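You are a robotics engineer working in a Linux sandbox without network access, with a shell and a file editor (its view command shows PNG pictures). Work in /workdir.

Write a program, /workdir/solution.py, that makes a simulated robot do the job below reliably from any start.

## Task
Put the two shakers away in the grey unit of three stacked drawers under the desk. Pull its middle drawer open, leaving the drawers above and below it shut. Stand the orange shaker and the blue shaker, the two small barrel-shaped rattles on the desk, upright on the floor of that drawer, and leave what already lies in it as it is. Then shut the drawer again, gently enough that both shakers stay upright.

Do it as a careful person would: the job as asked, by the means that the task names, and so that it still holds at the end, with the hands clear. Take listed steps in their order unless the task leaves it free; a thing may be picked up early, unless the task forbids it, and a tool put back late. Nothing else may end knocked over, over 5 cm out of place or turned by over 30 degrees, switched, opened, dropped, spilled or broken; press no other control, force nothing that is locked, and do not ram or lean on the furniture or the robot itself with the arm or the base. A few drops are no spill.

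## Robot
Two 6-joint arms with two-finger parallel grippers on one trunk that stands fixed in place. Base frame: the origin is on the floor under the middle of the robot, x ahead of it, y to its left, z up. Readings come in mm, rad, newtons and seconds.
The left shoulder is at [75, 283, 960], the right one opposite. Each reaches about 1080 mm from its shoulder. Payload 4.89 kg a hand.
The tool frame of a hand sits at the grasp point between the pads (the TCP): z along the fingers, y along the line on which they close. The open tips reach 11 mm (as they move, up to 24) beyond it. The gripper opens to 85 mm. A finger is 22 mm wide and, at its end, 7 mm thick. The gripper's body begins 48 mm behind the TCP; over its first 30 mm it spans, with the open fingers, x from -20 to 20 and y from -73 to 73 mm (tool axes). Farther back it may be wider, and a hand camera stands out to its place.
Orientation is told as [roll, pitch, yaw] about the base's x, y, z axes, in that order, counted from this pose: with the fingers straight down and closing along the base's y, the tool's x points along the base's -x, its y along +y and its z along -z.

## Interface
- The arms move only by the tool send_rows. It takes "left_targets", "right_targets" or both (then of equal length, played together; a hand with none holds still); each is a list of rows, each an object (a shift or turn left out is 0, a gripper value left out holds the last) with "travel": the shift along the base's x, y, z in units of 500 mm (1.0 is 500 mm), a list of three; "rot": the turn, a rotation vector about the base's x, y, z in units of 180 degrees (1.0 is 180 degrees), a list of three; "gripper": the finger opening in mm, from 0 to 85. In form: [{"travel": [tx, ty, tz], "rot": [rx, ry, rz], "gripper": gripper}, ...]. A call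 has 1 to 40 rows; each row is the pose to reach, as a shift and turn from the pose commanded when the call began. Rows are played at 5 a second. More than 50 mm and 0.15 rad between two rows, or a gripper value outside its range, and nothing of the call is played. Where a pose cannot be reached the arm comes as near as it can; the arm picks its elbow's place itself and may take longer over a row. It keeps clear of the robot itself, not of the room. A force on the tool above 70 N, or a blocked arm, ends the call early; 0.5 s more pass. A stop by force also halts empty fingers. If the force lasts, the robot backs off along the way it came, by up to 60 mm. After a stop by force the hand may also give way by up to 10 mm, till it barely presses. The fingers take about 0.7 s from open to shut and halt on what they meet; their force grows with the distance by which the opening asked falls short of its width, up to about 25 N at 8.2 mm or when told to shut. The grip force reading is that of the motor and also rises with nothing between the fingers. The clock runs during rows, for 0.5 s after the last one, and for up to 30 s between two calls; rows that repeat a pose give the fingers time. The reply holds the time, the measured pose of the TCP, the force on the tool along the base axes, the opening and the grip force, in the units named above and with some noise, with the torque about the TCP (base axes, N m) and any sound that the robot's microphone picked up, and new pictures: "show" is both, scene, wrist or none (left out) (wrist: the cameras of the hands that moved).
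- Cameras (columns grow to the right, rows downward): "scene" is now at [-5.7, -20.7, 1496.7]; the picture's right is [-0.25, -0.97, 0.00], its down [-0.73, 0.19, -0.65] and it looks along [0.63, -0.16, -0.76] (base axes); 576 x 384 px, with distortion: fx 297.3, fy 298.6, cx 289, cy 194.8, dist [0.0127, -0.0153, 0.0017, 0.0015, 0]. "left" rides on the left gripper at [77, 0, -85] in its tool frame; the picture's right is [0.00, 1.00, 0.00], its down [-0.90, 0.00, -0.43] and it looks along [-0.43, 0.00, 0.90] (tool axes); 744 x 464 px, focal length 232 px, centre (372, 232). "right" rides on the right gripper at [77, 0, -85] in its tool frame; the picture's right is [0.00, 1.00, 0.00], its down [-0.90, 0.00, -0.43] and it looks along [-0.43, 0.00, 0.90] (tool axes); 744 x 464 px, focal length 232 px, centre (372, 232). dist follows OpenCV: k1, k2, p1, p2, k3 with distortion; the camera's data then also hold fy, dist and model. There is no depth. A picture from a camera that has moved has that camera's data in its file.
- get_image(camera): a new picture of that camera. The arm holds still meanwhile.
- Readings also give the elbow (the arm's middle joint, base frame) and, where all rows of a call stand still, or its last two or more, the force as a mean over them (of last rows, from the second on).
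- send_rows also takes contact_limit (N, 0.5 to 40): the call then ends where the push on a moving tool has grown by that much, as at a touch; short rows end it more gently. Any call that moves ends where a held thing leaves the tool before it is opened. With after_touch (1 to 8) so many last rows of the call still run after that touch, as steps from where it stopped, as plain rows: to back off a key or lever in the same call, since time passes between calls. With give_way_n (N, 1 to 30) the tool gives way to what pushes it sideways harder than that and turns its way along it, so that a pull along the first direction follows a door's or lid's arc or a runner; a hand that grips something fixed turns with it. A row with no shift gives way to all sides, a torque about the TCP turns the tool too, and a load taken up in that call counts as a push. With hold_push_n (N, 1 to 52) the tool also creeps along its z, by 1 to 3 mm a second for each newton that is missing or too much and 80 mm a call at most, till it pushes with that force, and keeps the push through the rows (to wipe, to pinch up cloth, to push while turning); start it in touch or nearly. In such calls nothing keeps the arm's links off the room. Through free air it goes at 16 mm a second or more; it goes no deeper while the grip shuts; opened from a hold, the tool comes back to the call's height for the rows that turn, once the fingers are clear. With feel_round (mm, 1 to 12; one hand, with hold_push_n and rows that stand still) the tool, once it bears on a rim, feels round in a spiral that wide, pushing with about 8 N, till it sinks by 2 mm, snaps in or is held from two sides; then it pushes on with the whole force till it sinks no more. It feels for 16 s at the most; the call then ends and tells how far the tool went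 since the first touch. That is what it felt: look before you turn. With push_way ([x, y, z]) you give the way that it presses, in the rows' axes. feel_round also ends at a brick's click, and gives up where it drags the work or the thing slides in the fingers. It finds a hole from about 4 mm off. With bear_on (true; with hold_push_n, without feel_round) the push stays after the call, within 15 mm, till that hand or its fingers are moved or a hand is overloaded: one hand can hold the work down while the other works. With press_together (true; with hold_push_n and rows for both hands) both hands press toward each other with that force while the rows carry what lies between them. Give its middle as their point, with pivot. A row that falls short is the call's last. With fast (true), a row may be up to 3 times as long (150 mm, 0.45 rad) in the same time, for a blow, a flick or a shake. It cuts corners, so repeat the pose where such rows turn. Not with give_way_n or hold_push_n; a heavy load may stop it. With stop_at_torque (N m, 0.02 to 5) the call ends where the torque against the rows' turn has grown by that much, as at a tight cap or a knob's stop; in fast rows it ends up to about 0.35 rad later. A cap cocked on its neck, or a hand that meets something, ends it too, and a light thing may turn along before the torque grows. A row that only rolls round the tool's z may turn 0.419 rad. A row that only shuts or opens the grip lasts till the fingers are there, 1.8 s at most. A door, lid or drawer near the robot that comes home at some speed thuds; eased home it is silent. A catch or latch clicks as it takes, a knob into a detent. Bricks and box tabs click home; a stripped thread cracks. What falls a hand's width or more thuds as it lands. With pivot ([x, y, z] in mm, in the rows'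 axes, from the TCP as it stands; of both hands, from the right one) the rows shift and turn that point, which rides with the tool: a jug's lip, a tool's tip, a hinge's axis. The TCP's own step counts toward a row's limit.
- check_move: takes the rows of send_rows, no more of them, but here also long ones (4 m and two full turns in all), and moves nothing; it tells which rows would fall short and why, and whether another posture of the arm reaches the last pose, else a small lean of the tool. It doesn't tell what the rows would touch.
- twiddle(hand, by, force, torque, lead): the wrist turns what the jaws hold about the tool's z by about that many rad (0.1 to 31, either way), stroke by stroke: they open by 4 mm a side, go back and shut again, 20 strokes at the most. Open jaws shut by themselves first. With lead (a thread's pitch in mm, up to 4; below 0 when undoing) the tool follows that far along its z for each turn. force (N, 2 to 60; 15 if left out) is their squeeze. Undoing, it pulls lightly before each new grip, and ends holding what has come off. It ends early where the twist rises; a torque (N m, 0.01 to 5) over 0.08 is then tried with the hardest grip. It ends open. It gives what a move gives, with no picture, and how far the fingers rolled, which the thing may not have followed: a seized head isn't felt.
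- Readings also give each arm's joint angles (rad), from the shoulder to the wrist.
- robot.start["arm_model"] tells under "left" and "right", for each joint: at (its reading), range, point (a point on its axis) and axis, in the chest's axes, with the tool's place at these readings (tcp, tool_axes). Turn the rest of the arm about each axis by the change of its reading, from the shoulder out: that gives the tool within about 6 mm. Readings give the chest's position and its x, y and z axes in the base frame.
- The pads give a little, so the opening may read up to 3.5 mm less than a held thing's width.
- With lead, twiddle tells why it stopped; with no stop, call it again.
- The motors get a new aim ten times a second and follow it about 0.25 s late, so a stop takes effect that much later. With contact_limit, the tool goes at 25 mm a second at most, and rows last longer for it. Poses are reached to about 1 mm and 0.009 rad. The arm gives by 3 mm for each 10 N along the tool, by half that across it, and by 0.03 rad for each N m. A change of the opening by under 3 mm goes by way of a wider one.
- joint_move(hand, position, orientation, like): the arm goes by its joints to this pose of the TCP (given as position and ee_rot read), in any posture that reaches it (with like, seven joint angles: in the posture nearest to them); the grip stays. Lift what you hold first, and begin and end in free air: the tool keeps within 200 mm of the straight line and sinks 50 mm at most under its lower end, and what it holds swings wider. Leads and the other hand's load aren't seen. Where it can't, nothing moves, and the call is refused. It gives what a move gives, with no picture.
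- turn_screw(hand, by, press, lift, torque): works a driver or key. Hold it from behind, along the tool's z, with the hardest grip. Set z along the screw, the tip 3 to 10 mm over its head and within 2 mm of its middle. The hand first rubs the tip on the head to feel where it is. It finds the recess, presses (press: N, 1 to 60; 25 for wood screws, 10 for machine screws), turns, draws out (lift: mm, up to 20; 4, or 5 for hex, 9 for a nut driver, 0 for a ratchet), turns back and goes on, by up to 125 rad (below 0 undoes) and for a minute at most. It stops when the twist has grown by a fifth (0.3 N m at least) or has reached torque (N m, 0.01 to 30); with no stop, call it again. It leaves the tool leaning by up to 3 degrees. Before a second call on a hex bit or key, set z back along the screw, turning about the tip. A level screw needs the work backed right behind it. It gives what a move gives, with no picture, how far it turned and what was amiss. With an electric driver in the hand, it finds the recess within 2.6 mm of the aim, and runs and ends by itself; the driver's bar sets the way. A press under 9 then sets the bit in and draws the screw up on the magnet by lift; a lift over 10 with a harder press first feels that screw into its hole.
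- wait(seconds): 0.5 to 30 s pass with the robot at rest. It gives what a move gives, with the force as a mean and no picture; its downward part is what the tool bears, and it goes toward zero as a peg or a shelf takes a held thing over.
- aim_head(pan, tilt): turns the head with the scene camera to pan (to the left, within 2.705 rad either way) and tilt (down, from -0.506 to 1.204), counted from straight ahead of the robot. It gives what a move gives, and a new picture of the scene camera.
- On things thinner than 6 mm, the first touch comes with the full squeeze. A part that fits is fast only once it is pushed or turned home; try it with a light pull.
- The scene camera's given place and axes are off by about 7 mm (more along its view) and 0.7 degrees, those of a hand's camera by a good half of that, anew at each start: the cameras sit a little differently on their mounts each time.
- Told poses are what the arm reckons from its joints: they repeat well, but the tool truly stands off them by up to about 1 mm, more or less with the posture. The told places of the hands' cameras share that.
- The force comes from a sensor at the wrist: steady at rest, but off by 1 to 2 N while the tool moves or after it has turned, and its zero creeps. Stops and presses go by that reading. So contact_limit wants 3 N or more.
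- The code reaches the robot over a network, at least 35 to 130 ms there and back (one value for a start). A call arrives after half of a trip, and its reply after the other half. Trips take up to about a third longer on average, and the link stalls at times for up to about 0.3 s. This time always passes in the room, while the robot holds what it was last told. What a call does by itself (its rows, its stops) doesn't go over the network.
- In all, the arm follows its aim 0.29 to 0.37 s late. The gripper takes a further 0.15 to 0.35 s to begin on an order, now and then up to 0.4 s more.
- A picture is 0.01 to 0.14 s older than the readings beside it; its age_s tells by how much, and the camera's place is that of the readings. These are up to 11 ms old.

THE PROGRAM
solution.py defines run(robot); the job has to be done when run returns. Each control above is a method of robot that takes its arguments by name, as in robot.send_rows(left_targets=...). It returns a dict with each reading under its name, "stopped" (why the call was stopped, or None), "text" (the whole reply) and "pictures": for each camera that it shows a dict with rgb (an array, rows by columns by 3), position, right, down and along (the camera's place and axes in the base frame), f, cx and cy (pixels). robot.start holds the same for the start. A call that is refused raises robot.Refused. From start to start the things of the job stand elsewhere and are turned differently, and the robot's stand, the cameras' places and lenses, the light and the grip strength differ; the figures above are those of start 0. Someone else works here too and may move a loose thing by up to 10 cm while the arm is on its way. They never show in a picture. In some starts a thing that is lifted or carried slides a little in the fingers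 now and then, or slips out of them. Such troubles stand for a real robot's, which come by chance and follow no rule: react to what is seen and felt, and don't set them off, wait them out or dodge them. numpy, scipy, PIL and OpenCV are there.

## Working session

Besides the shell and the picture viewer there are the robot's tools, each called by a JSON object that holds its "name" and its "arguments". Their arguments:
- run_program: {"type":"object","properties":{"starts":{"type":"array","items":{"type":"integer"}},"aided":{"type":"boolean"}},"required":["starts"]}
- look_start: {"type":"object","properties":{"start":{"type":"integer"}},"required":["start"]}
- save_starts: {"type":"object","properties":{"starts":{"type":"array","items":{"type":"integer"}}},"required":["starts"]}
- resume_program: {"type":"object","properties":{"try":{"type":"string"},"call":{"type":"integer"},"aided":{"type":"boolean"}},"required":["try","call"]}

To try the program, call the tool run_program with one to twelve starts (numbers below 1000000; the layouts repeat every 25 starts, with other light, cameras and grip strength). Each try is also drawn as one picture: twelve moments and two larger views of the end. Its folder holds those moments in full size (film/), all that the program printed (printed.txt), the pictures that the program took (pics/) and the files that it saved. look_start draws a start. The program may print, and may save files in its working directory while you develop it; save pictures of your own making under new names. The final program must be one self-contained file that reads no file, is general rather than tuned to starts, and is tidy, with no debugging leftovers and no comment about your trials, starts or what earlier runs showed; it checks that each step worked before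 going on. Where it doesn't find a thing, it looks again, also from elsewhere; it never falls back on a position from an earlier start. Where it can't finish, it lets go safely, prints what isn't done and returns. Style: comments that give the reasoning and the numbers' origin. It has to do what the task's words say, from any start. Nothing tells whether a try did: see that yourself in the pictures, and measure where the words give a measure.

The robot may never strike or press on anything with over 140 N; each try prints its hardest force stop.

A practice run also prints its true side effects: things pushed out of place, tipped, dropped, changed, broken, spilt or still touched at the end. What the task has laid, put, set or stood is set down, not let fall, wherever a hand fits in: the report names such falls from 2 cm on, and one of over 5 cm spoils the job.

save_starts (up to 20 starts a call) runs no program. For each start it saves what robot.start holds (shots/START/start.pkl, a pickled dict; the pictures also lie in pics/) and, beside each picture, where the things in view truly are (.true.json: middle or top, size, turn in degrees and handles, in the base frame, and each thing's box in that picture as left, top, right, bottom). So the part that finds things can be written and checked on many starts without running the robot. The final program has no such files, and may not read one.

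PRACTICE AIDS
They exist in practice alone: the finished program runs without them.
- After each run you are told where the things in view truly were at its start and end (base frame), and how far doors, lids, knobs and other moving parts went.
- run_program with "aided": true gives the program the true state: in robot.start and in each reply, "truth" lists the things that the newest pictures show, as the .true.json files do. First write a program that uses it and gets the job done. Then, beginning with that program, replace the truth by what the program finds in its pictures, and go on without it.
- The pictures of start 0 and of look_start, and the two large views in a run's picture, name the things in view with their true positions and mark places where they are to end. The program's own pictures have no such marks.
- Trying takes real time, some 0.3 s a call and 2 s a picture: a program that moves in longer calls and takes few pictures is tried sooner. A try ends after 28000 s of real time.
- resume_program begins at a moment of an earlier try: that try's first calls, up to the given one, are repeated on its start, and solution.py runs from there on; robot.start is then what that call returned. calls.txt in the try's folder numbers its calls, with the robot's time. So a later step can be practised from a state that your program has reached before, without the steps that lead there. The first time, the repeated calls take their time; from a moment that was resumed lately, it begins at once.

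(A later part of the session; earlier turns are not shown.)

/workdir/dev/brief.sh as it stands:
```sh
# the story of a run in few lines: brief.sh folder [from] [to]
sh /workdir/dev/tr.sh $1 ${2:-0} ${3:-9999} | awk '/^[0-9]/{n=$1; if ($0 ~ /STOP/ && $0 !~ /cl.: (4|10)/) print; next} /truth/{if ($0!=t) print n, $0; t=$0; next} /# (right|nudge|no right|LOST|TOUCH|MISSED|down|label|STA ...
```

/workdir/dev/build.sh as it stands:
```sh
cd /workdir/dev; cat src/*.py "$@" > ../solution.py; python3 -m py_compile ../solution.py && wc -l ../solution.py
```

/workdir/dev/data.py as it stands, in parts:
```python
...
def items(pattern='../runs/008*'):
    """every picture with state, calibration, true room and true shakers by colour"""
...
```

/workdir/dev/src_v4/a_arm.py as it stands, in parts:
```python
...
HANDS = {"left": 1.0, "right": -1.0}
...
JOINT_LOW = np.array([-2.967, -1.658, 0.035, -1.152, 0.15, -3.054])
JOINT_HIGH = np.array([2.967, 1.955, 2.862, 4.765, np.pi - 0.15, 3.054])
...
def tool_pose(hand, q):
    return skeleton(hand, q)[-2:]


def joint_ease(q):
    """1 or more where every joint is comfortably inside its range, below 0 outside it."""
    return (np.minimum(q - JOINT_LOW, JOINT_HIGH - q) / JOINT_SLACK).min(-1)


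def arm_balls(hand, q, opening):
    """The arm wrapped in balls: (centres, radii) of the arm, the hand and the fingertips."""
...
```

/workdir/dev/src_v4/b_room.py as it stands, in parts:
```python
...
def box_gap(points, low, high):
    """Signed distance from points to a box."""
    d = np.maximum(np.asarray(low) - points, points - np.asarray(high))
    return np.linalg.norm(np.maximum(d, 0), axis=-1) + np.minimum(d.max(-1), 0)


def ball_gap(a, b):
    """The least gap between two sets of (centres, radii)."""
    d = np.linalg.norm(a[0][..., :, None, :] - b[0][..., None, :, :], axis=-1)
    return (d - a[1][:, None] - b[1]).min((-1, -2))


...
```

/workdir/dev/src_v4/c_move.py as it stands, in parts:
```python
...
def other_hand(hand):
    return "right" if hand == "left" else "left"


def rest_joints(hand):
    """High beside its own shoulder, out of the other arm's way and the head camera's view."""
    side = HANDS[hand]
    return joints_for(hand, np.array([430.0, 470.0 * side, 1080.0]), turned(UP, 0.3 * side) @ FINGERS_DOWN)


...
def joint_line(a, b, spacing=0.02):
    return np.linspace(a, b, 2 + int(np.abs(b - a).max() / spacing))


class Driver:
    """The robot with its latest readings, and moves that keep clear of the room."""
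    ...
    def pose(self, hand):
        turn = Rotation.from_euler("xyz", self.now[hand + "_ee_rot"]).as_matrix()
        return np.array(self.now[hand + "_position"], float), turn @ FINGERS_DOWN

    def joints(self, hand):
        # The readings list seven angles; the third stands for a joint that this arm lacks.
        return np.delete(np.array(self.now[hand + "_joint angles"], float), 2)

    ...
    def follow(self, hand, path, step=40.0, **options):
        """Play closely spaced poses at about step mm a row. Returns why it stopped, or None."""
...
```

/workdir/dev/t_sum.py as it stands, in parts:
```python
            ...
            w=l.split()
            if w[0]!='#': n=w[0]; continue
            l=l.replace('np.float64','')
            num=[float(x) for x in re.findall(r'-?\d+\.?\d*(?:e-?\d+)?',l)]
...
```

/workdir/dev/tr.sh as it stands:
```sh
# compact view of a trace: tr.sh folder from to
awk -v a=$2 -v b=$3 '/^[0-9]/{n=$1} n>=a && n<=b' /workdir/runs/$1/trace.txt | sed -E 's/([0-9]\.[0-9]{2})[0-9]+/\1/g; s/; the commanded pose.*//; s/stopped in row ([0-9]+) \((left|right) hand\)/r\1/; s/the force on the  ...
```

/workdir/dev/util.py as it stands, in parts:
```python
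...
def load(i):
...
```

```bash
cd /workdir/dev; sed -i "s/            if w\[0\]!='#'/            if not w: continue\n            if w[0]!='#'/" t_sum.py; python3 - <<'E'
import pickle,numpy as np
log=pickle.load(open('../runs/029_start54/log.pkl','rb'))
for n in (101,102,103,104):
    name,kw,rep=log[n]
    print(n,name,len(kw.get('left_targets',[])));print(rep['text'][:1500]);print()
for n in range(1,14):
    name,kw,rep=log[n]
    print(n,name,list(kw),rep.get('left_position'),rep.get('left_joint angles'))
E
head -30 ../runs/029_start54/trace.txt | cut -c1-200
```

```text
101 send_rows 1
t: 278.6
left_position: [430.7, 469.7, 1079.8]
left_ee_rot: [0.003, 0.002, 0.3]
left_contact_force: [-1.8, 3.0, 2.8]
left_mean force: [-1.76, 3.06, 2.33]
left_torque: [-0.38, -0.4, 0.0]
left_width: 34.4
left_grasp_force: 0.0
left_joint angles: [-0.497, -0.337, 0.0, 2.007, 1.669, 1.576, -0.197]
left_elbow: [-60.0, 347.0, 1361.0]
right_position: [429.8, -469.8, 1080.1]
right_ee_rot: [0.002, 0.002, -0.299]
right_contact_force: [0.8, -1.3, 3.6]
right_mean force: [0.88, -1.37, 3.73]
right_torque: [0.18, 0.27, 0.0]
right_width: 85.1
right_grasp_force: 0.1
right_joint angles: [-0.501, -0.339, 0.0, 2.009, 1.667, 1.571, -0.202]
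right_elbow: [-61.0, -346.1, 1360.9]
left joints allow a turn about the tool's z of: [2.793, -3.142]
chest position: [0.0, 0.0, 960.0]
chest axes: [[1.0, 0.0, 0.0], [0.0, 1.0, 0.0], [0.0, 0.0, 1.0]]
head pan, tilt: [0.094, 1.016]

102 send_rows 21
t: 301.2
left_position: [322.3, 315.2, 485.9]
left_ee_rot: [0.37, 0.541, -1.026]
left_contact_force: [0.7, 1.6, 1.6]
left_torque: [-0.28, 0.05, 0.05]
left_width: 34.4
left_grasp_force: 0.1
left_joint angles: [0.398, 1.372, 0.0, 2.274, 3.43, 2.183, -0.663]
left_elbow: [441.0, 252.0, 1044.1]
right_position: [429.8, -469.8, 1080.0]
right_ee_rot: [0.002, 0.002, -0.299]
right_contact_force: [0.5, -1.8, 3.5]
right_torque: [0.25, 0.24, 0.02]
right_width: 85.1
right_grasp_force: 0.0
right_joint angles: [-0.501, -0.339, 0.0, 2.009, 1.667, 1.571, -0.202]
right_elbow: [-61.0, -346.1, 1360.9]
left joints allow a turn about the tool's z of: [2.269, -3.665]
chest position: [0.0, 0.0, 960.0]
chest axes: [[1.0, 0.0, 0.0], [0.0, 1.0, 0.0], [0.0, 0.0, 1.0]]
head pan, tilt: [0.094, 1.016]

103 send_rows 21
t: 302.2
left_position: [326.6, 304.1, 484.7]
left_ee_rot: [0.38, 0.512, -1.052]
left_contact_force: [0.9, 2.1, 1.7]
left_torque: [-0.34, 0.11, 0.05]
left_width: 34.4
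left_grasp_force: 0.0
left_joint angles: [0.422, 1.375, 0.0, 2.269, 3.463, 2.175, -0.674]
left_elbow: [437.9, 242.7, 1042.0]
left hand out of reach, approached as far as the arm can: row 1 (row 1: the arm would meet the robot's body; short by 7.0 mm and 0.017 rad)
right_position: [429.7, -469.8, 1080.1]
right_ee_rot: [0.002, 0.002, -0.299]
right_contact_force: [0.6, -1.8, 3.8]
right_torque: [0.25, 0.26, 0.03]
right_width: 85.1
right_grasp_force: 0.0
right_joint angles: [-0.501, -0.339, 0.0, 2.009, 1.667, 1.571, -0.202]
right_elbow: [-61.0, -346.1, 1360.9]
left joints allow a turn about the tool's z of: [2.269, -3.665]
chest position: [-0.1, -0.1, 960.0]
chest axes: [[1.0, 0.0, 0.0001], [0.0, 1.0, 0.0001], [-0.0001, -0.0001, 1.0]]
head pan, tilt: [0.094, 1.016]

104 send_rows 12
t: 303.4
left_position: [326.5, 304.3, 484.6]
left_ee_rot: [0.38, 0.512, -1.052]
left_contact_force: [0.9, 2.0, 1.5]
left_torque: [-0.3, 0.11, 0.05]
left_width: 34.4
left_grasp_force: 0.0
left_joint angles: [0.421, 1.375, 0.0, 2.269, 3.463, 2.175, -0.675]
left_elbow: [437.9, 242.7, 1042.0]
left hand out of reach, approached as far as the arm can: row 1 (row 1: the arm would meet the robot's body; short by 5.0 mm and 0.017 rad)
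right_position: [429.8, -469.8, 1080.1]
right_ee_rot: [0.002, 0.002, -0.299]
right_contact_force: [0.9, -1.7, 3.6]
right_torque: [0.23, 0.3, 0.03]
right_width: 85.1
right_grasp_force: 0.1
right_joint angles: [-0.501, -0.339, 0.0, 2.009, 1.667, 1.571, -0.202]
right_elbow: [-61.0, -346.1, 1360.9]
left joints allow a turn about the tool's z of: [2.269, -3.665]
chest position: [0.0, 0.0, 960.0]
chest axes: [[1.0, 0.0, 0.0], [0.0, 1.0, 0.0], [0.0, 0.0, 1.0]]
head pan, tilt: [0.094, 1.016]

1 send_rows ['left_targets'] [430.1, 469.9, 1080.1] [-0.499, -0.339, 0.0, 2.009, 1.669, 1.573, -0.204]
2 send_rows ['right_targets'] [430.1, 469.9, 1080.0] [-0.499, -0.337, 0.0, 2.007, 1.669, 1.574, -0.204]
3 get_image ['camera'] None None
4 send_rows ['right_targets'] [430.2, 469.8, 1080.0] [-0.499, -0.337, 0.0, 2.007, 1.669, 1.574, -0.202]
5 send_rows ['left_targets'] [430.2, 469.9, 1080.0] [-0.499, -0.337, 0.0, 2.007, 1.669, 1.574, -0.197]
6 send_rows ['left_targets'] [616.2, 70.1, 434.0] [0.463, 1.59, 0.0, 1.525, 3.758, 1.859, -1.206]
7 get_image ['camera'] None None
8 send_rows ['left_targets', 'contact_limit'] [669.9, 69.1, 372.6] [0.424, 1.749, 0.0, 1.237, 3.636, 1.841, -1.232]
9 send_rows ['left_targets'] [669.5, 69.2, 372.3] [0.422, 1.749, 0.0, 1.237, 3.634, 1.841, -1.234]
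10 send_rows ['left_targets'] [650.1, 69.4, 372.3] [0.438, 1.742, 0.0, 1.286, 3.674, 1.848, -1.223]
11 send_rows ['left_targets', 'give_way_n'] [339.0, 69.8, 372.3] [0.866, 1.782, 0.0, 1.766, 4.042, 2.086, -0.833]
12 send_rows ['left_targets'] [339.0, 69.8, 372.3] [0.864, 1.782, 0.0, 1.768, 4.042, 2.086, -0.834]
13 send_rows ['left_targets'] [309.1, 68.2, 407.8] [0.935, 1.707, 0.0, 1.885, 4.049, 2.117, -0.763]
   # unit 0.958792 [691.35  31.6   -0.03]
   # eye [-330.    0.  600.] right
   # route 40 [144.36  95.13] 2 1
1 send_rows left 9 {} t 3.8 [430.1, 469.9, 1080.1] F [0.0, 0.4, 0.5] w 85.1 g 0.1  {}
   # route 40 [101.31  40.92] 4 5
2 send_rows right 21 {} t 9.1 [475.7, 37.7, 592.9] F [-0.6, -1.4, 1.8] w 85.1 g 0.1  {}
3 get_image {'camera': 'right'}
      truth [([126.0, 241.0, 795.0], 0), ([196.0, -236.0, 795.0], 0)]
   # unit 0.97326815 [672.08  39.72   0.  ]
   # bar grip 0.4868489158997064 left [ -3.86  30.   372.6 ] [ 0.64  0.   -0.77] 330.0
   # route 40 [40.94 95.13] 3 9
4 send_rows right 22 {} t 17.3 [430.1, -470.1, 1079.9] F [0.7, -0.2, 0.4] w 85.1 g 0.1  {}
5 send_rows left 1 {} t 18.9 [430.2, 469.9, 1080.0] F [-0.6, -0.1, 0.0] w 34.0 g 0.1  {}
   # route 40 [95.78 29.4 ] 4 54
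6 send_rows left 27 {} t 26.7 [616.2, 70.1, 434.0] F [2.4, -3.3, -0.6] w 34.0 g 0.0  {}
7 get_image {'camera': 'left'}
      truth [([126.0, 241.0, 795.0], 0), ([196.0, -236.0, 795.0], 0)]
   # bar 0.9323963 1.1438538514984324
8 send_rows left 8 {'contact_limit': 8} t 30.9 [669.9, 69.1, 372.6] F [-0.9, 0.4, 0.3] w 34.0 g 0.1  {}
9 send_rows left 1 {} t 32.5 [669.5, 69.2, 372.3] F [-1.5, 0.0, 0.7] w 11.5 g 31.5  {}
10 send_rows left 7 {} t 34.7 [650.1, 69.4, 372.3] F [3.4, -2.7, 0.4] w 11.5 g 32.1  {}
11 send_rows left 18 {'give_way_n': 5} t 39.1 [339.0, 69.8, 372.3] F [3.5, 4.1, 0.0] w 11.5 g 32.0  {}
   # pulled [-330.26    1.33   -0.3 ] [3.5 4.1 0. ]
12 send_rows left 1 {} t 40.9 [339.0, 69.8, 372.3] F [0.2, 0.1, -0.1] w 34.0 g 0.1  {}
13 send_rows left 5 {} t 42.7 [309.1, 68.2, 407.8] F [0.6, 0.7, -0.1] w 34.4 g 0.0  {}
   # eye [-120.26    0.    660.  ] left
   # route 18 [22.67 55.23] 3 7
14 send_rows left 20 {} t 50.0 [486.4, 24.0, 568.1] F [-0.7, -0.3, -2.4] w 34.4 g 0.0  {}
15 send_rows left 1 {} t 51.5 [486.4, 23.9, 568.2] F [-0.8, 0.0, -2.3] w 84.8 g 0.1  {}
16 get_image {'camera': 'left'}
```

```bash
cd /workdir/dev; cat offline.py | head -40; cat > t_trunk.py <<'E'
import pickle,glob,numpy as np,re
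src=''.join(open(f).read() for f in sorted(glob.glob('src/*.py')))
def note(*a): pass
exec(src)
def trunk(hand,q,w):
    arm,body,tips=arm_balls(hand,q,w)
    c=np.concatenate([arm[0],body[0],tips[0]]);r=np.concatenate([arm[1],body[1],tips[1]])
    f=c[2:]
    b=box_gap(f,(-120,-555,750),(175,555,800))-r[2:]
    col=np.hypot(f[:,0],f[:,1])-np.where(f[:,2]<800,90,70)-r[2:]
    self_=ball_gap((c[len(arm[1]):],r[len(arm[1]):]),(arm[0][:18],arm[1][:18]))
    return b.min().round(),b.argmin()+2,f[b.argmin()].round(),col.min().round(),col.argmin()+2,f[col.argmin()].round(),self_.round()
ok=[]
for f in sorted(glob.glob('../runs/*/log.pkl')):
    try: log=pickle.load(open(f,'rb'))
    except Exception: continue
    for n,(name,kw,rep) in enumerate(log):
        if name!='send_rows': continue
        t=rep.get('text','')
        for h in HANDS:
            if h+'_targets' in kw:
                q=np.delete(np.array(rep[h+'_joint angles']),2)
                g=trunk(h,q,rep[h+'_width'])
                m=[l for l in t.split('\n') if 'out of reach' in l]
                if m: print(f[8:22],n,h,g,m[0][60:170])
                else: ok.append((g,f[8:22],n))
print(len(ok))
for k in (0,3,6):
    print('least',k)
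    for o in sorted(ok,key=lambda o:o[0][k])[:6]: print(o)
E
python3 t_trunk.py | sed 's/np.float64//g; s/np.int64//g; s/array//g'
```

```text
import sys,time
from util import load
src=''.join(open(f'src/{f}.py').read() for f in ('0_head','a_arm','b_room','c_move','d_view','f_plan'))+open('aided_job.py').read()
exec(src)
np.set_printoptions(precision=2,suppress=True,linewidth=200)
def note(*a):
    if a!=(None,): print('   #',*a)
class Fake:
    """kinematic stand-in for the robot"""
    class Refused(Exception): pass
    def __init__(s,i):
        s.start=load(i);s.start['truth']=s.start['things'];s.now=dict(s.start);s.n=0;s.rows=0
    def send_rows(s,**kw):
        s.n+=1
        for h in HANDS:
            if h+'_targets' in kw:
                rows=kw[h+'_targets'];s.rows+=len(rows);assert len(rows)<=40
                p=np.array(s.now[h+'_position']);R=Rotation.from_euler('xyz',s.now[h+'_ee_rot'])
                lp,lr=np.zeros(3),Rotation.identity()
                for r in rows:
                    t=np.array(r.get('travel',[0,0,0]))*500;w=Rotation.from_rotvec(np.array(r.get('rot',[0,0,0]))*np.pi)
                    assert np.linalg.norm(t-lp)<50 and (w*lr.inv()).magnitude()<0.15,(t,lp);lp,lr=t,w
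                    if 'gripper' in r: s.now[h+'_width']=r['gripper']
                s.now[h+'_position']=(p+t).tolist();s.now[h+'_ee_rot']=(w*R).as_euler('xyz').tolist()
                s.now[h+'_joint angles']=np.insert(joints_for(h,p+t,(w*R).as_matrix()@FINGERS_DOWN),2,0).tolist()
                if h and s.now[h+'_width']==0 and p[2]>340:
                    for th in s.now['truth']:
                        if th['name']=='shaker' and np.linalg.norm(np.array(th['centre'])-p)<30: th['centre']=(np.array(th['centre'])+t).tolist()
        s.now['truth']=s.now['truth'];return dict(s.now)
    def get_image(s,camera): return dict(s.now)
    def aim_head(s,**k): return dict(s.now)
for i in map(int,sys.argv[1:]):
    t=time.time();f=Fake(i);print('start',i)
    try: run(f)
    except Exception as e:
        import traceback;print(traceback.format_exc()[-500:])
    print('   calls',f.n,'rows',f.rows,'cpu',round(time.time()-t,1))
029_start54/lo 103 left ((21.0), (24), ([213., 204., 699.]), (147.0), (2), ([130., 237., 988.]), (97.0)) w 1 (row 1: the arm would meet the robot's body; short by 7.0 mm and 0.017 rad)
029_start54/lo 104 left ((21.0), (24), ([213., 204., 699.]), (147.0), (2), ([130., 237., 988.]), (97.0)) w 1 (row 1: the arm would meet the robot's body; short by 5.0 mm and 0.017 rad)
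029_start59/lo 194 right ((149.0), (2), ([ 107., -233., 1003.]), (132.0), (2), ([ 107., -233., 1003.]), (87.0)) ow 21 (row 21: the arm would meet the robot's body; short by 7.0 mm and 0.07 rad)
4458
least 0
(((14.0), (9), ([216.,  11., 859.]), (49.0), (28), ([167.,  73., 566.]), (71.0)), '026_start104/l', 58)
(((15.0), (9), ([216.,  10., 860.]), (50.0), (28), ([168.,  72., 566.]), (72.0)), '026_start104/l', 11)
(((15.0), (9), ([216.,  10., 860.]), (50.0), (28), ([168.,  72., 566.]), (72.0)), '026_start104/l', 12)
(((15.0), (9), ([216.,  10., 860.]), (49.0), (28), ([167.,  73., 566.]), (71.0)), '026_start104/l', 59)
(((17.0), (9), ([215.,   9., 864.]), (49.0), (28), ([168.,  69., 568.]), (73.0)), '027_start114/l', 12)
(((17.0), (9), ([214.,   9., 864.]), (48.0), (28), ([168.,  68., 568.]), (73.0)), '027_start114/l', 13)
least 3
(((60.0), (9), ([165., -15., 918.]), (19.0), (5), ([134.,  49., 925.]), (131.0)), '006_start11/lo', 13)
(((61.0), (9), ([165., -15., 919.]), (19.0), (5), ([134.,  49., 926.]), (131.0)), '006_start11/lo', 54)
(((63.0), (9), ([166., -15., 921.]), (20.0), (5), ([136.,  49., 928.]), (136.0)), '005_start9/log', 14)
(((64.0), (9), ([166., -15., 922.]), (20.0), (5), ([136.,  49., 928.]), (136.0)), '006_start9/log', 13)
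(((64.0), (9), ([166., -15., 922.]), (20.0), (5), ([136.,  49., 928.]), (136.0)), '006_start9/log', 54)
(((35.0), (9), ([188.,  -6., 892.]), (20.0), (28), ([137.,  68., 601.]), (71.0)), '027_start114/l', 74)
least 6
(((44.0), (9), ([207.,  -0., 897.]), (33.0), (28), ([152.,  67., 617.]), (44.0)), '008_start32/lo', 2)
(((39.0), (28), ([143., -97., 668.]), (40.0), (28), ([143., -97., 668.]), (57.0)), '008_start39/lo', 2)
(((29.0), (9), ([191.,  -4., 886.]), (23.0), (28), ([137.,  74., 597.]), (69.0)), '026_start104/l', 13)
(((35.0), (9), ([200.,  -2., 889.]), (28.0), (28), ([135.,  86., 607.]), (69.0)), '026_start105/l', 14)
(((69.0), (4), ([215., 149., 917.]), (121.0), (3), ([157., 188., 928.]), (70.0)), '006_start18/lo', 4)
(((70.0), (4), ([215., 149., 917.]), (121.0), (3), ([157., 188., 928.]), (70.0)), '006_start20/lo', 4)
```

View /workdir/runs/029_start54/film.png

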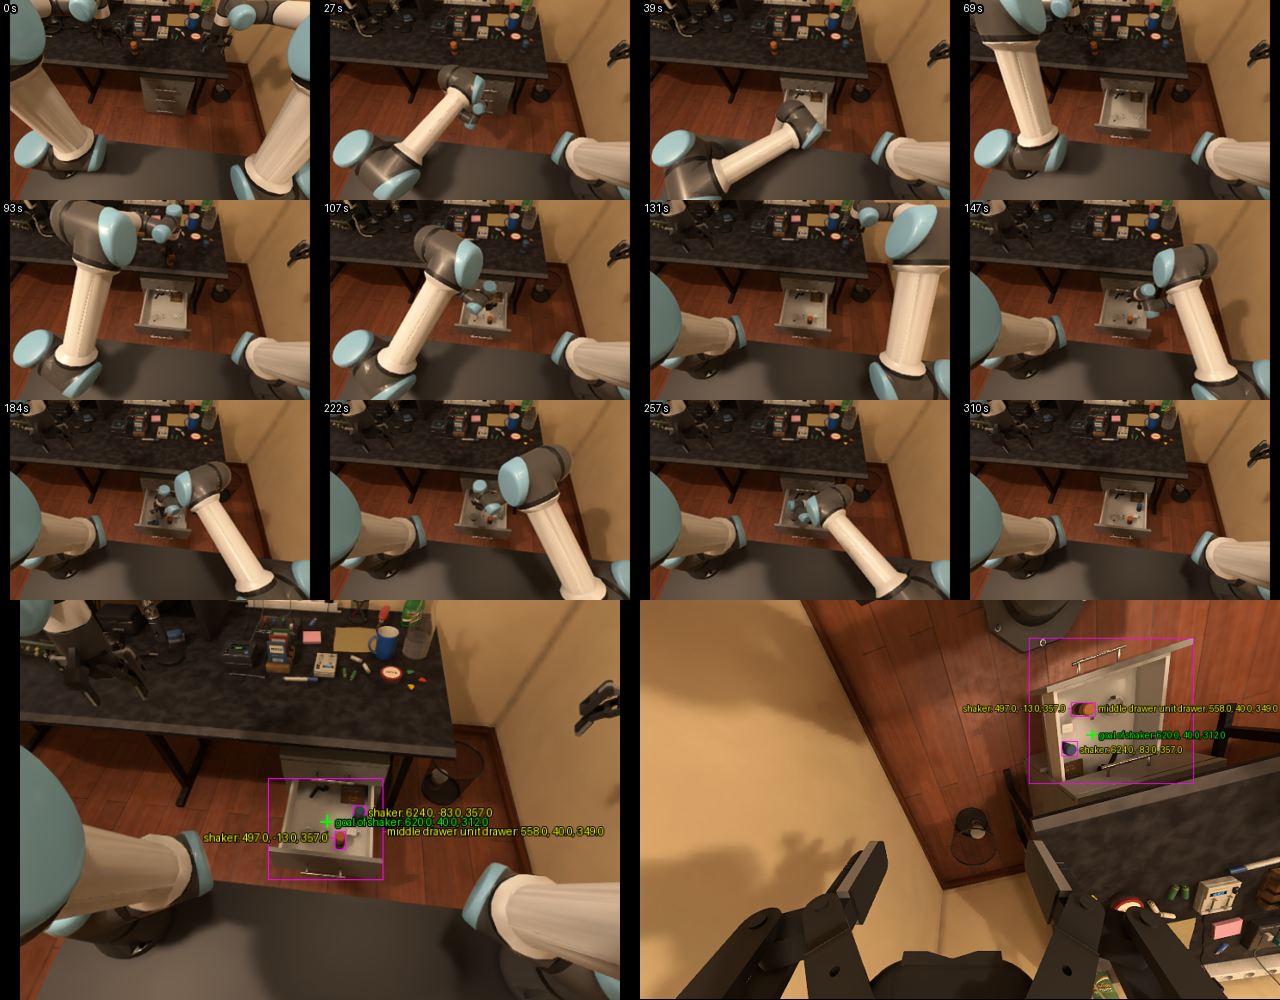

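```bash
cd /workdir/dev; python3 t_sum.py 029; sh tr.sh 029_start59 186 200; python3 - <<'E'
import pickle,numpy as np
log=pickle.load(open('../runs/029_start59/log.pkl','rb'))
for n in (193,194):
    name,kw,rep=log[n]
    print(n,name);print('\n'.join(l for l in rep['text'].split('\n') if 'position' in l or 'joint a' in l or 'reach' in l or 'elbow' in l));print()
E
grep -l check_move *.py; cat x_photo.py | head -30
```

```text
029_start54 55:heard: thud, thud 103:left hand out of reach, approached as far as the arm can: ro 104:left hand out of reach, approached as far as the arm can: ro truth:STAGED truth:again0.0 truth:near[49.0, -67.0] truth:STAGED truth:again0.0 truth:near[-49.0, 47.0] 56:STAGED 56:LOST truth:right 77:down 7 True 78:down 7 True truth:right 94:down 4 True 101:route10.0 104:Traceback
029_start56 56:heard: thud truth:STAGED truth:again0.0 truth:near[-23.0, 66.0] truth:STAGED truth:again0.04 truth:near[-71.0, 53.0] 57:STAGED 57:LOST shut0.1
029_start59 52:heard: thud 194:right hand out of reach, approached as far as the arm can: r truth:STAGED truth:again0.0 truth:near[-55.0, -73.0] truth:slide[0.7, -0.1, 0.5, 13.4] 31:down 20 True 53:STAGED 53:LOST truth:nudge truth:nudge truth:right truth:right 111:TOUCH 112:right 116:TOUCH 117:right 121:TOUCH truth:right 133:TOUCH 134:right 138:TOUCH 139:right 143:TOUCH truth:STAGED truth:slide[0.7, 0.2, 0.6, 16.1] 164:down 21 True truth:right 199:TOUCH 200:right 204:TOUCH 205:right 209:TOUCH shut0.8
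029_start65 57:heard: thud truth:bar[0.82, 9.41] truth:STAGED truth:again0.0 truth:near[-7.0, -98.0] truth:STAGED truth:again0.0 truth:near[-56.0, -41.0] 58:STAGED 58:LOST truth:right truth:right truth:right shut0.8
029_start68 34:heard: thud truth:STAGED truth:again0.0 truth:near[-24.0, 53.0] truth:slide[0.6, -0.4, 0.6, -4.3] 35:STAGED 35:LOST truth:right truth:again0.48 truth:right truth:right truth:STAGED truth:again0.01 truth:near[10.0, -75.0] shut0.0
029_start72 58:heard: thud 110:stopped in row 9 (right hand): the held thing left the tool; truth:STAGED truth:again0.0 truth:near[19.0, -74.0] 35:down 4 True 36:down 4 True truth:STAGED truth:again0.01 truth:near[-12.0, -75.0] 59:STAGED 59:LOST truth:right truth:again0.47 truth:right 94:down 19 True 95:down 19 True truth:right 110:LOST truth:nudge truth:right truth:right truth:again0.13 truth:near[-1.0, 32.0] 154:right shut1.2
186 right 24 t 528.3 [429.6, -469.4, 1079.6] F [1.4, -2.2, -1] w 66.4 g 0.1 
187 right 1 t 529.7 [429.6, -469.3, 1079.7] F [1.4, -1.8, -0.9] w 85.1 g 0.1 
   # route 40 [94.68 56.51] 4 26
188 left 29 t 537.0 [616.3, -36, 565.6] F [3.8, 0.8, 10.6] w 85.1 g 0.1 
189 pic 'left'}
      truth [([-207, -81, 333], 90), ([-91, -39, 357], 0)]
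   # fit orange (0.2, [-188, -61, 357]) (0.52, [-208, -80, 333])
   # fit blue (0.51, [-93, -38, 357]) (0.09, [-54, -23, 333])
   # spots 32 set()
   # eye [-207.83  -79.6   528.  ] right
   # route 40 [55.71 95.13] 3 4
190 left 29 t 544.3 [429.6, 470.5, 1080] F [-0.4, 0, 3.1] w 85.1 g 0.0 
   # route 40 [94.68 46.08] 3 18
191 right 25 t 550.6 [693.6, -25.4, 432.8] F [-0.5, 0.9, 0.1] w 85.1 g 0.0 
192 pic 'right'}
      truth [([-207, -81, 333], 90), ([-91, -39, 357], 0)]
   # resting [-1.34 -0.69 -0.3 ] 0.98 0.14
   # label 6.0
   # right orange right cost 0.67 side 0 grip [30. -1. 22.  7.] to [-235.03  -94.    357.  ] [0. 0. 1.] top 422.0
193 right 1 t 558.8 [693.9, -25.7, 433.1] F [-0.1, 0.6, 0.4] w 56.3 g 0.1 
   # route 28 [46.5  24.37] 4 29
194 right 38 t 567.8 [590.4, -204, 626.9] F [1.7, 0.5, 0.7] w 56.3 g 0.0 
   # route 28 [86.98 24.37] 2 1
195 right 18 t 573.5 [676.8, -18, 426.3] F [2, -3.7, -0.9] w 56.3 g 0.0 
196 pic 'right'}
      truth [([-207, -81, 333], 90), ([-91, -39, 357], 0)]
   # again 0.61
   # near 50.0 [1.3 1.5 0. ] 0.99
197 right 6 {'cl': 6} t 576.5 [678.2, -41.4, 383.4] F [0.8, 1, 0.6] w 56.3 g 0.0 
198 pic 'right'}
      truth [([-207, -81, 333], 90), ([-91, -39, 357], 0)]
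   # again 0.66
   # near 0 [0.7 1.4 0. ] 0.99
199 right 6 {'cl': 6} t 579.3 [678.9, -60.7, 350.5] F [0.3, -0.7, 1.9] w 56.3 g 0.1 STOP r6: touch
   # TOUCH 12.09
200 right 7 t 581.5 [675.3, -18, 426.2] F [0, -0.7, -0.8] w 56.3 g 0.1 
   # right orange right cost 0.68 side 0 grip [30. -1. 22.  7.] to [-235.03  -94.    357.  ] [0. 0. 1.] top 422.0
193 send_rows
left_position: [429.8, 470.4, 1079.9]
left_joint angles: [-0.503, -0.337, 0.0, 2.007, 1.665, 1.571, -0.201]
left_elbow: [-59.8, 345.9, 1361.1]
right_position: [693.9, -25.7, 433.1]
right_joint angles: [0.415, 1.492, 0.0, 0.997, 2.396, 1.689, -0.881]
right_elbow: [444.8, -243.1, 993.0]
chest position: [-0.1, -0.0, 960.0]

194 send_rows
left_position: [429.8, 470.3, 1079.9]
left_joint angles: [-0.503, -0.337, 0.0, 2.007, 1.665, 1.571, -0.201]
left_elbow: [-59.8, 345.9, 1361.1]
right_position: [590.4, -204.0, 626.9]
right_joint angles: [0.531, 1.264, 0.0, 1.286, 1.408, 2.676, 1.309]
right_elbow: [406.0, -208.7, 1088.0]
right hand out of reach, approached as far as the arm can: row 21 (row 21: the arm would meet the robot's body; short by 7.0 mm and 0.07 rad)
chest position: [-0.1, -0.0, 960.0]



def run(robot):
    d = Driver(robot)
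    dr = [t for t in robot.start['truth'] if 'middle drawer' in t['name'] and 'handles' in t][0]
    d.room = Room(*dr['handles'][0][:2], np.arctan2(-dr['axis'][1], -dr['axis'][0]))
    P = np.array([520., -150, 1000])
    # left camera looks along -y at the right gripper
    eye = P + [0, 300, 85]
    along = unit([0, -1, -0.28]); right = unit(np.cross(along, UP)); cam = np.stack([right, np.cross(along, right), along], -1)
    best = None
    for roll in np.radians(np.arange(0, 360, 90)):
        ax = turned([0, -1, 0], roll) @ cam @ CAMERA_AXES.T
        q = joints_for('left', eye - ax @ CAMERA_AT, ax); e = d.ease('left', q[None], other_q=rest_joints('right'))[0]
        print(roll, e)
        if best is None or e > best[0]: best = (e, q)
    d.travel('right', rest_joints('right'))
    d.travel('left', best[1])
    for yaw in (0, 90, 45):
        for op in (0, 58):
            d.travel('right', joints_for('right', P, turned(UP, np.radians(yaw)) @ FINGERS_DOWN), op)
            d.set_opening('right', op)
            d.look('left')
```

```bash
cd /workdir/dev; sh brief.sh 029_start56; echo; sh brief.sh 029_start59
```

```text
3 truth [([165, 95, 795], 0), ([163, -144, 795], 0)]
19 # STAGED move [ 27.92 -70.98 0. ]
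29 truth [([166, 95, 795], 0), ([163, -144, 795], 0)]
31 truth [([35, 87, 815], 1), ([163, -144, 795], 0)]
31 # slide ((0.58), (-0.20)) 0.64 -0.79
33 # down -0.39 True
38 truth [([-89, 47, 357], 0), ([163, -144, 795], 0)]
40 # STAGED move [ 65.68 -50.4 0. ]
53 truth [([-89, 47, 357], 0), ([35, -91, 816], 1)]
53 # slide ((0.60), (0.5)) 0.70 0.5
57 # STAGED [-118.91 -59.91 614.9 ]
57 # LOST staged [-119.19 -59.49 615.6 ]
61 truth [([-90, 49, 357], 0), ([16, 25, 341], 77)]
123 # shut 0.12 True
126 truth [([295, 49, 357], 0), ([400, 25, 341], 77)]

3 truth [([100, 309, 795], 0), ([148, -211, 795], 0)]
17 # STAGED move [54.59 70.12 0. ]
30 truth [([47, 4, 795], 0), ([148, -211, 795], 0)]
30 # slide ((0.71), (-0.10)) 0.46 13.39
31 # down 20.5 True
49 truth [([38, 3, 814], 0), ([148, -211, 795], 0)]
49 # slide ((0.77), (-0.20)) 0.78 0.5
53 # STAGED [-95.48 -27.51 627.1 ]
53 # LOST staged [-95.69 -27.58 626.9 ]
58 truth [([1, 33, 333], 90), ([148, -211, 795], 0)]
60 # label 6.0
60 # nudge [-27.95 22.68 0. ] left [ 40. -15. 1. 0. -8.] 0.65
67 left 8 {'cl': 3} t 175.8 [743, 139.6, 378.1] F [0, -0.1, 0.2] w 0.0 g 32.7 STOP r7: touch
72 truth [([-2, 37, 333], 90), ([148, -211, 795], 0)]
74 # label 7.0
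74 # nudge [-28.95 21.4 0. ] left [ 40. -15. 1. 0. -8.] 0.61
81 left 8 {'cl': 3} t 210.4 [740.5, 141.5, 376.2] F [0.3, 0, -0.6] w 0.0 g 33.0 STOP r7: touch
86 truth [([-34, 62, 332], 90), ([148, -211, 795], 0)]
88 # label 0.0
88 # right orange right cost 4.52 side 2 grip [-15. -1. 22. 15.] to [-221.03 -66. 333. ] [0.71 0.71 0. ] top 392.0
98 # down 0.39 True
103 truth [([-207, -81, 333], 90), ([148, -211, 795], 0)]
105 # label 6.0
105 # right orange right cost 0.72 side 0 grip [30. -1. 22. 7.] to [-235.03 -108. 357. ] [0. 0. 1.] top 422.0
111 right 6 {'cl': 6} t 316.6 [678.4, -56.4, 357.8] F [-0.2, -0.6, 1.3] w 56.3 g 0.2 STOP r5: touch
111 # TOUCH 20.47
112 # right orange right cost 1.64 side 0 grip [30. -1. 22. 7.] to [-235.03 -108. 357. ] [0. 0. 1.] top 422.0
116 right 6 {'cl': 6} t 331.6 [679.3, -56.8, 358.2] F [-0.1, -0.5, 1.3] w 56.3 g 0.1 STOP r5: touch
116 # TOUCH 20.78
117 # right orange right cost 1.56 side 0 grip [30. -1. 22. 7.] to [-235.03 -108. 357. ] [0. 0. 1.] top 422.0
121 right 6 {'cl': 6} t 346.8 [678.3, -56.9, 357.8] F [0, -1.1, 0.8] w 56.3 g 0.3 STOP r5: touch
121 # TOUCH 20.28
127 # label 5.0
127 # right orange right cost 0.78 side 0 grip [30. -1. 22. 7.] to [-235.03 -94. 357. ] [0. 0. 1.] top 422.0
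133 right 6 {'cl': 6} t 392.5 [679.2, -57.3, 357.8] F [0, -0.8, 2.4] w 56.3 g 0.3 STOP r5: touch
133 # TOUCH 20.11
134 # right orange right cost 0.79 side 0 grip [30. -1. 22. 7.] to [-235.03 -94. 357. ] [0. 0. 1.] top 422.0
138 right 6 {'cl': 6} t 408.6 [679.4, -57.3, 357.7] F [-0.5, -0.1, 1.7] w 56.3 g 0.4 STOP r5: touch
138 # TOUCH 20.05
139 # right orange right cost 0.81 side 0 grip [30. -1. 22. 7.] to [-235.03 -94. 357. ] [0. 0. 1.] top 422.0
143 right 6 {'cl': 6} t 424.8 [678.4, -57.2, 357.9] F [-0.4, -1.2, 1.3] w 56.3 g 0.1 STOP r5: touch
143 # TOUCH 20.10
149 # STAGED move [68.59 -0.46 0. ]
161 truth [([-207, -81, 333], 90), ([149, -210, 795], 0)]
163 truth [([-207, -81, 333], 90), ([45, 6, 795], 0)]
163 # slide ((0.68), (0.20)) 0.64 16.10
164 # down 20.89 True
169 truth [([-207, -81, 333], 90), ([46, 5, 795], 0)]
179 truth [([-207, -81, 333], 90), ([47, 6, 795], 0)]
181 truth [([-207, -81, 333], 90), ([40, 4, 815], 0)]
181 # slide ((0.51), (-0.5)) 0.65 -0.10
183 # down -0.30 True
189 truth [([-207, -81, 333], 90), ([-91, -39, 357], 0)]
192 # label 6.0
192 # right orange right cost 0.67 side 0 grip [30. -1. 22. 7.] to [-235.03 -94. 357. ] [0. 0. 1.] top 422.0
199 right 6 {'cl': 6} t 579.3 [678.9, -60.7, 350.5] F [0.3, -0.7, 1.9] w 56.3 g 0.1 STOP r6: touch
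199 # TOUCH 12.09
200 # right orange right cost 0.68 side 0 grip [30. -1. 22. 7.] to [-235.03 -94. 357. ] [0. 0. 1.] top 422.0
204 right 6 {'cl': 6} t 593.9 [678.7, -60.8, 350.8] F [1.2, -0.2, 1.1] w 56.3 g 0.4 STOP r6: touch
204 # TOUCH 12.42
205 # right orange right cost 0.67 side 0 grip [30. -1. 22. 7.] to [-235.03 -94. 357. ] [0. 0. 1.] top 422.0
209 right 6 {'cl': 6} t 607.7 [678.2, -60, 351] F [-0.3, -0.2, 1.9] w 56.3 g 0.4 STOP r6: touch
209 # TOUCH 12.54
221 # shut 0.83 True
224 truth [([151, -80, 333], 90), ([269, -38, 357], 0)]
```

```bash
cd /workdir/dev; cat > x_probe.py <<'E'


def note(*a): pass
def run(robot):
    import pickle
    d = Driver(robot)
    for hand in HANDS:
        d.follow(hand, tool_pose(hand, joint_line(d.joints(hand), rest_joints(hand))))
    rng = np.random.default_rng(int(robot.start['left_position'][0]*10))
    out = []
    def mine(hand, q):
        arm, body, tips = arm_balls(hand, q, 85.)
        c = np.concatenate([arm[0], body[0], tips[0]], -2); r = np.concatenate([arm[1], body[1], tips[1]])
        f = c[..., 2:, :]
        t = np.minimum(box_gap(f, (-120, -555, 750), (175, 555, 800)), np.hypot(f[..., 0], f[..., 1]) - np.where(f[..., 2] < 800, 90, 70)) - r[2:]
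        s = ball_gap((c[..., len(arm[1]):, :], r[len(arm[1]):]), (arm[0][..., :18, :], arm[1][:18]))
        o = ball_gap((c, r), [np.concatenate(col) for col in zip(*arm_balls(other_hand(hand), rest_joints(other_hand(hand)), 85.))])
        return np.minimum(np.minimum(t.min(-1), s), o)
    hand = 'left'
    q0 = d.joints(hand); p0, f0 = d.pose(hand)
    n = 0
    while n < 700:
        # rest -> a roomy posture -> a posture at or near the body
        mid, goal = rng.uniform(JOINT_LOW, JOINT_HIGH, (2, 6))
        mid[0] = rng.uniform(-0.3, 1.0); mid[1] = rng.uniform(0.3, 1.5)
        goal = np.clip(mid + rng.normal(0, 1, 6) * [.3, .3, .5, .8, .7, .5], JOINT_LOW + .1, JOINT_HIGH - .1)
        if joint_ease(mid) < 1: continue
        p = tool_pose(hand, goal)[0]
        if not (100 < p[0] < 1000 and -400 < p[1] < 700 and 250 < p[2] < 1200): continue
        a, b = np.linspace(q0, mid, 15)[1:], np.linspace(mid, goal, 27)[1:]
        if mine(hand, a).min() < 50: continue
        g = mine(hand, b).min()
        if g > 40 and rng.random() > 0.06: continue
        way = np.vstack([a, b])
        P, F = tool_pose(hand, way)
        rows = [{"travel": ((P[i] - p0) / 500).tolist(), "rot": (Rotation.from_matrix(F[i] @ f0.T).as_rotvec() / np.pi).tolist()} for i in range(len(way))]
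        try: rep = robot.check_move(left_targets=rows)
        except robot.Refused as e: rep = {'text': 'REFUSED ' + str(e)}
        if n < 3: print({k: v for k, v in rep.items() if k != 'pictures'})
        out.append((way, rep['text'])); n += 1
    pickle.dump(out, open('probe.pkl', 'wb'))
E
sh build.sh x_probe.py
```

```text
1669 ../solution.py
```

{"name": "run_program", "arguments": {"starts": [4,14], "aided": true}}

```text
start 4: the program ran to its end; ended at 52 s after 702 calls; force stops 0; side effects: none; picture: runs/030_start4/film.png
truly, at the start (base frame, mm): middle drawer unit drawer middle [888.0, 40.0, 349.0], slid to 0.0 (shut 0.0, open 405.0); shaker middle [800.0, 281.0, 795.0], turned 25.0 degrees; shaker middle [870.0, -196.0, 795.0], turned -12.0 degrees; tin lid middle [1000.0, -140.0, 778.0], turned -90.0 degrees
truly, at the end (base frame, mm): middle drawer unit drawer middle [888.0, 40.0, 349.0], slid to 0.0 (shut 0.0, open 405.0); shaker middle [800.0, 281.0, 795.0], turned 25.0 degrees; shaker middle [870.0, -196.0, 795.0], turned -12.0 degrees
truly, parts that move: middle drawer unit drawer slides from 0 (shut) to 405 (open) mm: 0 at the start, 0 to 0 on the way, 0 at the end
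{'stopped': None, 'text': 'every row is in reach', 'every row is in reach': '', 'truth': [{'name': 'middle drawer unit drawer', 'centre': [888.0, 40.0, 349.0], 'handles': [[674.0, 40.0, 368.0]], 'moves': 'slides', 'axis': [-1.0, 0.0, 0.0], 'now': 0.0, 'shut_open': [0.0, 405.0]}, {'name': 'shaker', 'centre': [800.0, 281.0, 795.0], 'size': [42.0, 42.0, 90.0], 'yaw': 25.0, 'tilt': 0, 'foot_top_z': [750.0, 840.0]}, {'name': 'shaker', 'centre': [870.0, -196.0, 795.0], 'size': [42.0, 42.0, 90.0], 'yaw': -12.0, 'tilt': 0, 'foot_top_z': [750.0, 840.0]}]}
{'stopped': None, 'text': "left hand would fall short: row 38, 39, 40 (row 38: the arm would meet the robot's body; short by 8.0 mm and 0.052 rad; no clear posture reaches the last pose from here; it does with the tool turned by [-0.017, -0.087, -0.244] rad about the base axes)", 'left hand would fall short': "row 38, 39, 40 (row 38: the arm would meet the robot's body; short by 8.0 mm and 0.052 rad; no clear posture reaches the last pose from here; it does with the tool turned by [-0.017, -0.087, -0.244] rad about the base axes)", 'truth': [{'name': 'middle drawer unit drawer', 'centre': [888.0, 40.0, 349.0], 'handles': [[674.0, 40.0, 368.0]], 'moves': 'slides', 'axis': [-1.0, 0.0, 0.0], 'now': 0.0, 'shut_open': [0.0, 405.0]}, {'name': 'shaker', 'centre': [800.0, 281.0, 795.0], 'size': [42.0, 42.0, 90.0], 'yaw': 25.0, 'tilt': 0, 'foot_top_z': [750.0, 840.0]}, {'name': 'shaker', 'centre': [870.0, -196.0, 795.0], 'size': [42.0, 42.0, 90.0], 'yaw': -12.0, 'tilt': 0, 'foot_top_z': [750.0, 840.0]}]}
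{'stopped': None, 'text': 'every row is in reach', 'every row is in reach': '', 'truth': [{'name': 'middle drawer unit drawer', 'centre': [888.0, 40.0, 349.0], 'handles': [[674.0, 40.0, 368.0]], 'moves': 'slides', 'axis': [-1.0, 0.0, 0.0], 'now': 0.0, 'shut_open': [0.0, 405.0]}, {'name': 'shaker', 'centre': [800.0, 281.0, 795.0], 'size': [42.0, 42.0, 90.0], 'yaw': 25.0, 'tilt': 0, 'foot_top_z': [750.0, 840.0]}, {'name': 'shaker', 'centre': [870.0, -196.0, 795.0], 'size': [42.0, 42.0, 90.0], 'yaw': -12.0, 'tilt': 0, 'foot_top_z': [750.0, 840.0]}]}

start 14: the program ran to its end; ended at 52 s after 702 calls; force stops 0; side effects: none; picture: runs/030_start14/film.png
truly, at the start (base frame, mm): middle drawer unit drawer middle [888.0, 40.0, 349.0], slid to 0.0 (shut 0.0, open 405.0); shaker middle [824.0, 206.0, 795.0], turned 33.0 degrees; shaker middle [721.0, -249.0, 795.0], turned 166.0 degrees; marker middle [958.0, 198.0, 757.0], turned -86.0 degrees; pen middle [959.0, 404.0, 754.0], turned -93.0 degrees; drive middle [1018.0, 290.0, 808.0], turned -90.0 degrees
truly, at the end (base frame, mm): middle drawer unit drawer middle [888.0, 40.0, 349.0], slid to 0.0 (shut 0.0, open 405.0); shaker middle [824.0, 206.0, 795.0], turned 33.0 degrees; shaker middle [721.0, -249.0, 795.0], turned 166.0 degrees
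truly, parts that move: middle drawer unit drawer slides from 0 (shut) to 405 (open) mm: 0 at the start, 0 to 0 on the way, 0 at the end
{'stopped': None, 'text': 'every row is in reach', 'every row is in reach': '', 'truth': [{'name': 'middle drawer unit drawer', 'centre': [888.0, 40.0, 349.0], 'handles': [[674.0, 40.0, 368.0]], 'moves': 'slides', 'axis': [-1.0, 0.0, 0.0], 'now': 0.0, 'shut_open': [0.0, 405.0]}, {'name': 'shaker', 'centre': [824.0, 206.0, 795.0], 'size': [42.0, 42.0, 90.0], 'yaw': 33.0, 'tilt': 0, 'foot_top_z': [750.0, 840.0]}, {'name': 'shaker', 'centre': [721.0, -249.0, 795.0], 'size': [42.0, 42.0, 90.0], 'yaw': 166.0, 'tilt': 0, 'foot_top_z': [750.0, 840.0]}]}
{'stopped': None, 'text': 'every row is in reach', 'every row is in reach': '', 'truth': [{'name': 'middle drawer unit drawer', 'centre': [888.0, 40.0, 349.0], 'handles': [[674.0, 40.0, 368.0]], 'moves': 'slides', 'axis': [-1.0, 0.0, 0.0], 'now': 0.0, 'shut_open': [0.0, 405.0]}, {'name': 'shaker', 'centre': [824.0, 206.0, 795.0], 'size': [42.0, 42.0, 90.0], 'yaw': 33.0, 'tilt': 0, 'foot_top_z': [750.0, 840.0]}, {'name': 'shaker', 'centre': [721.0, -249.0, 795.0], 'size': [42.0, 42.0, 90.0], 'yaw': 166.0, 'tilt': 0, 'foot_top_z': [750.0, 840.0]}]}
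{'stopped': None, 'text': "left hand would fall short: row 14, 15, 21 (row 14: the arm would meet the robot's body; short by 34.0 mm and 0.07 rad; another posture of the arm reaches the last pose)", 'left hand would fall short': "row 14, 15, 21 (row 14: the arm would meet the robot's body; short by 34.0 mm and 0.07 rad; another posture of the arm reaches the last pose)", 'truth': [{'name': 'middle drawer unit drawer', 'centre': [888.0, 40.0, 349.0], 'handles': [[674.0, 40.0, 368.0]], 'moves': 'slides', 'axis': [-1.0, 0.0, 0.0], 'now': 0.0, 'shut_open': [0.0, 405.0]}, {'name': 'shaker', 'centre': [824.0, 206.0, 795.0], 'size': [42.0, 42.0, 90.0], 'yaw': 33.0, 'tilt': 0, 'foot_top_z': [750.0, 840.0]}, {'name': 'shaker', 'centre': [721.0, -249.0, 795.0], 'size': [42.0, 42.0, 90.0], 'yaw': 166.0, 'tilt': 0, 'foot_top_z': [750.0, 840.0]}]}
```

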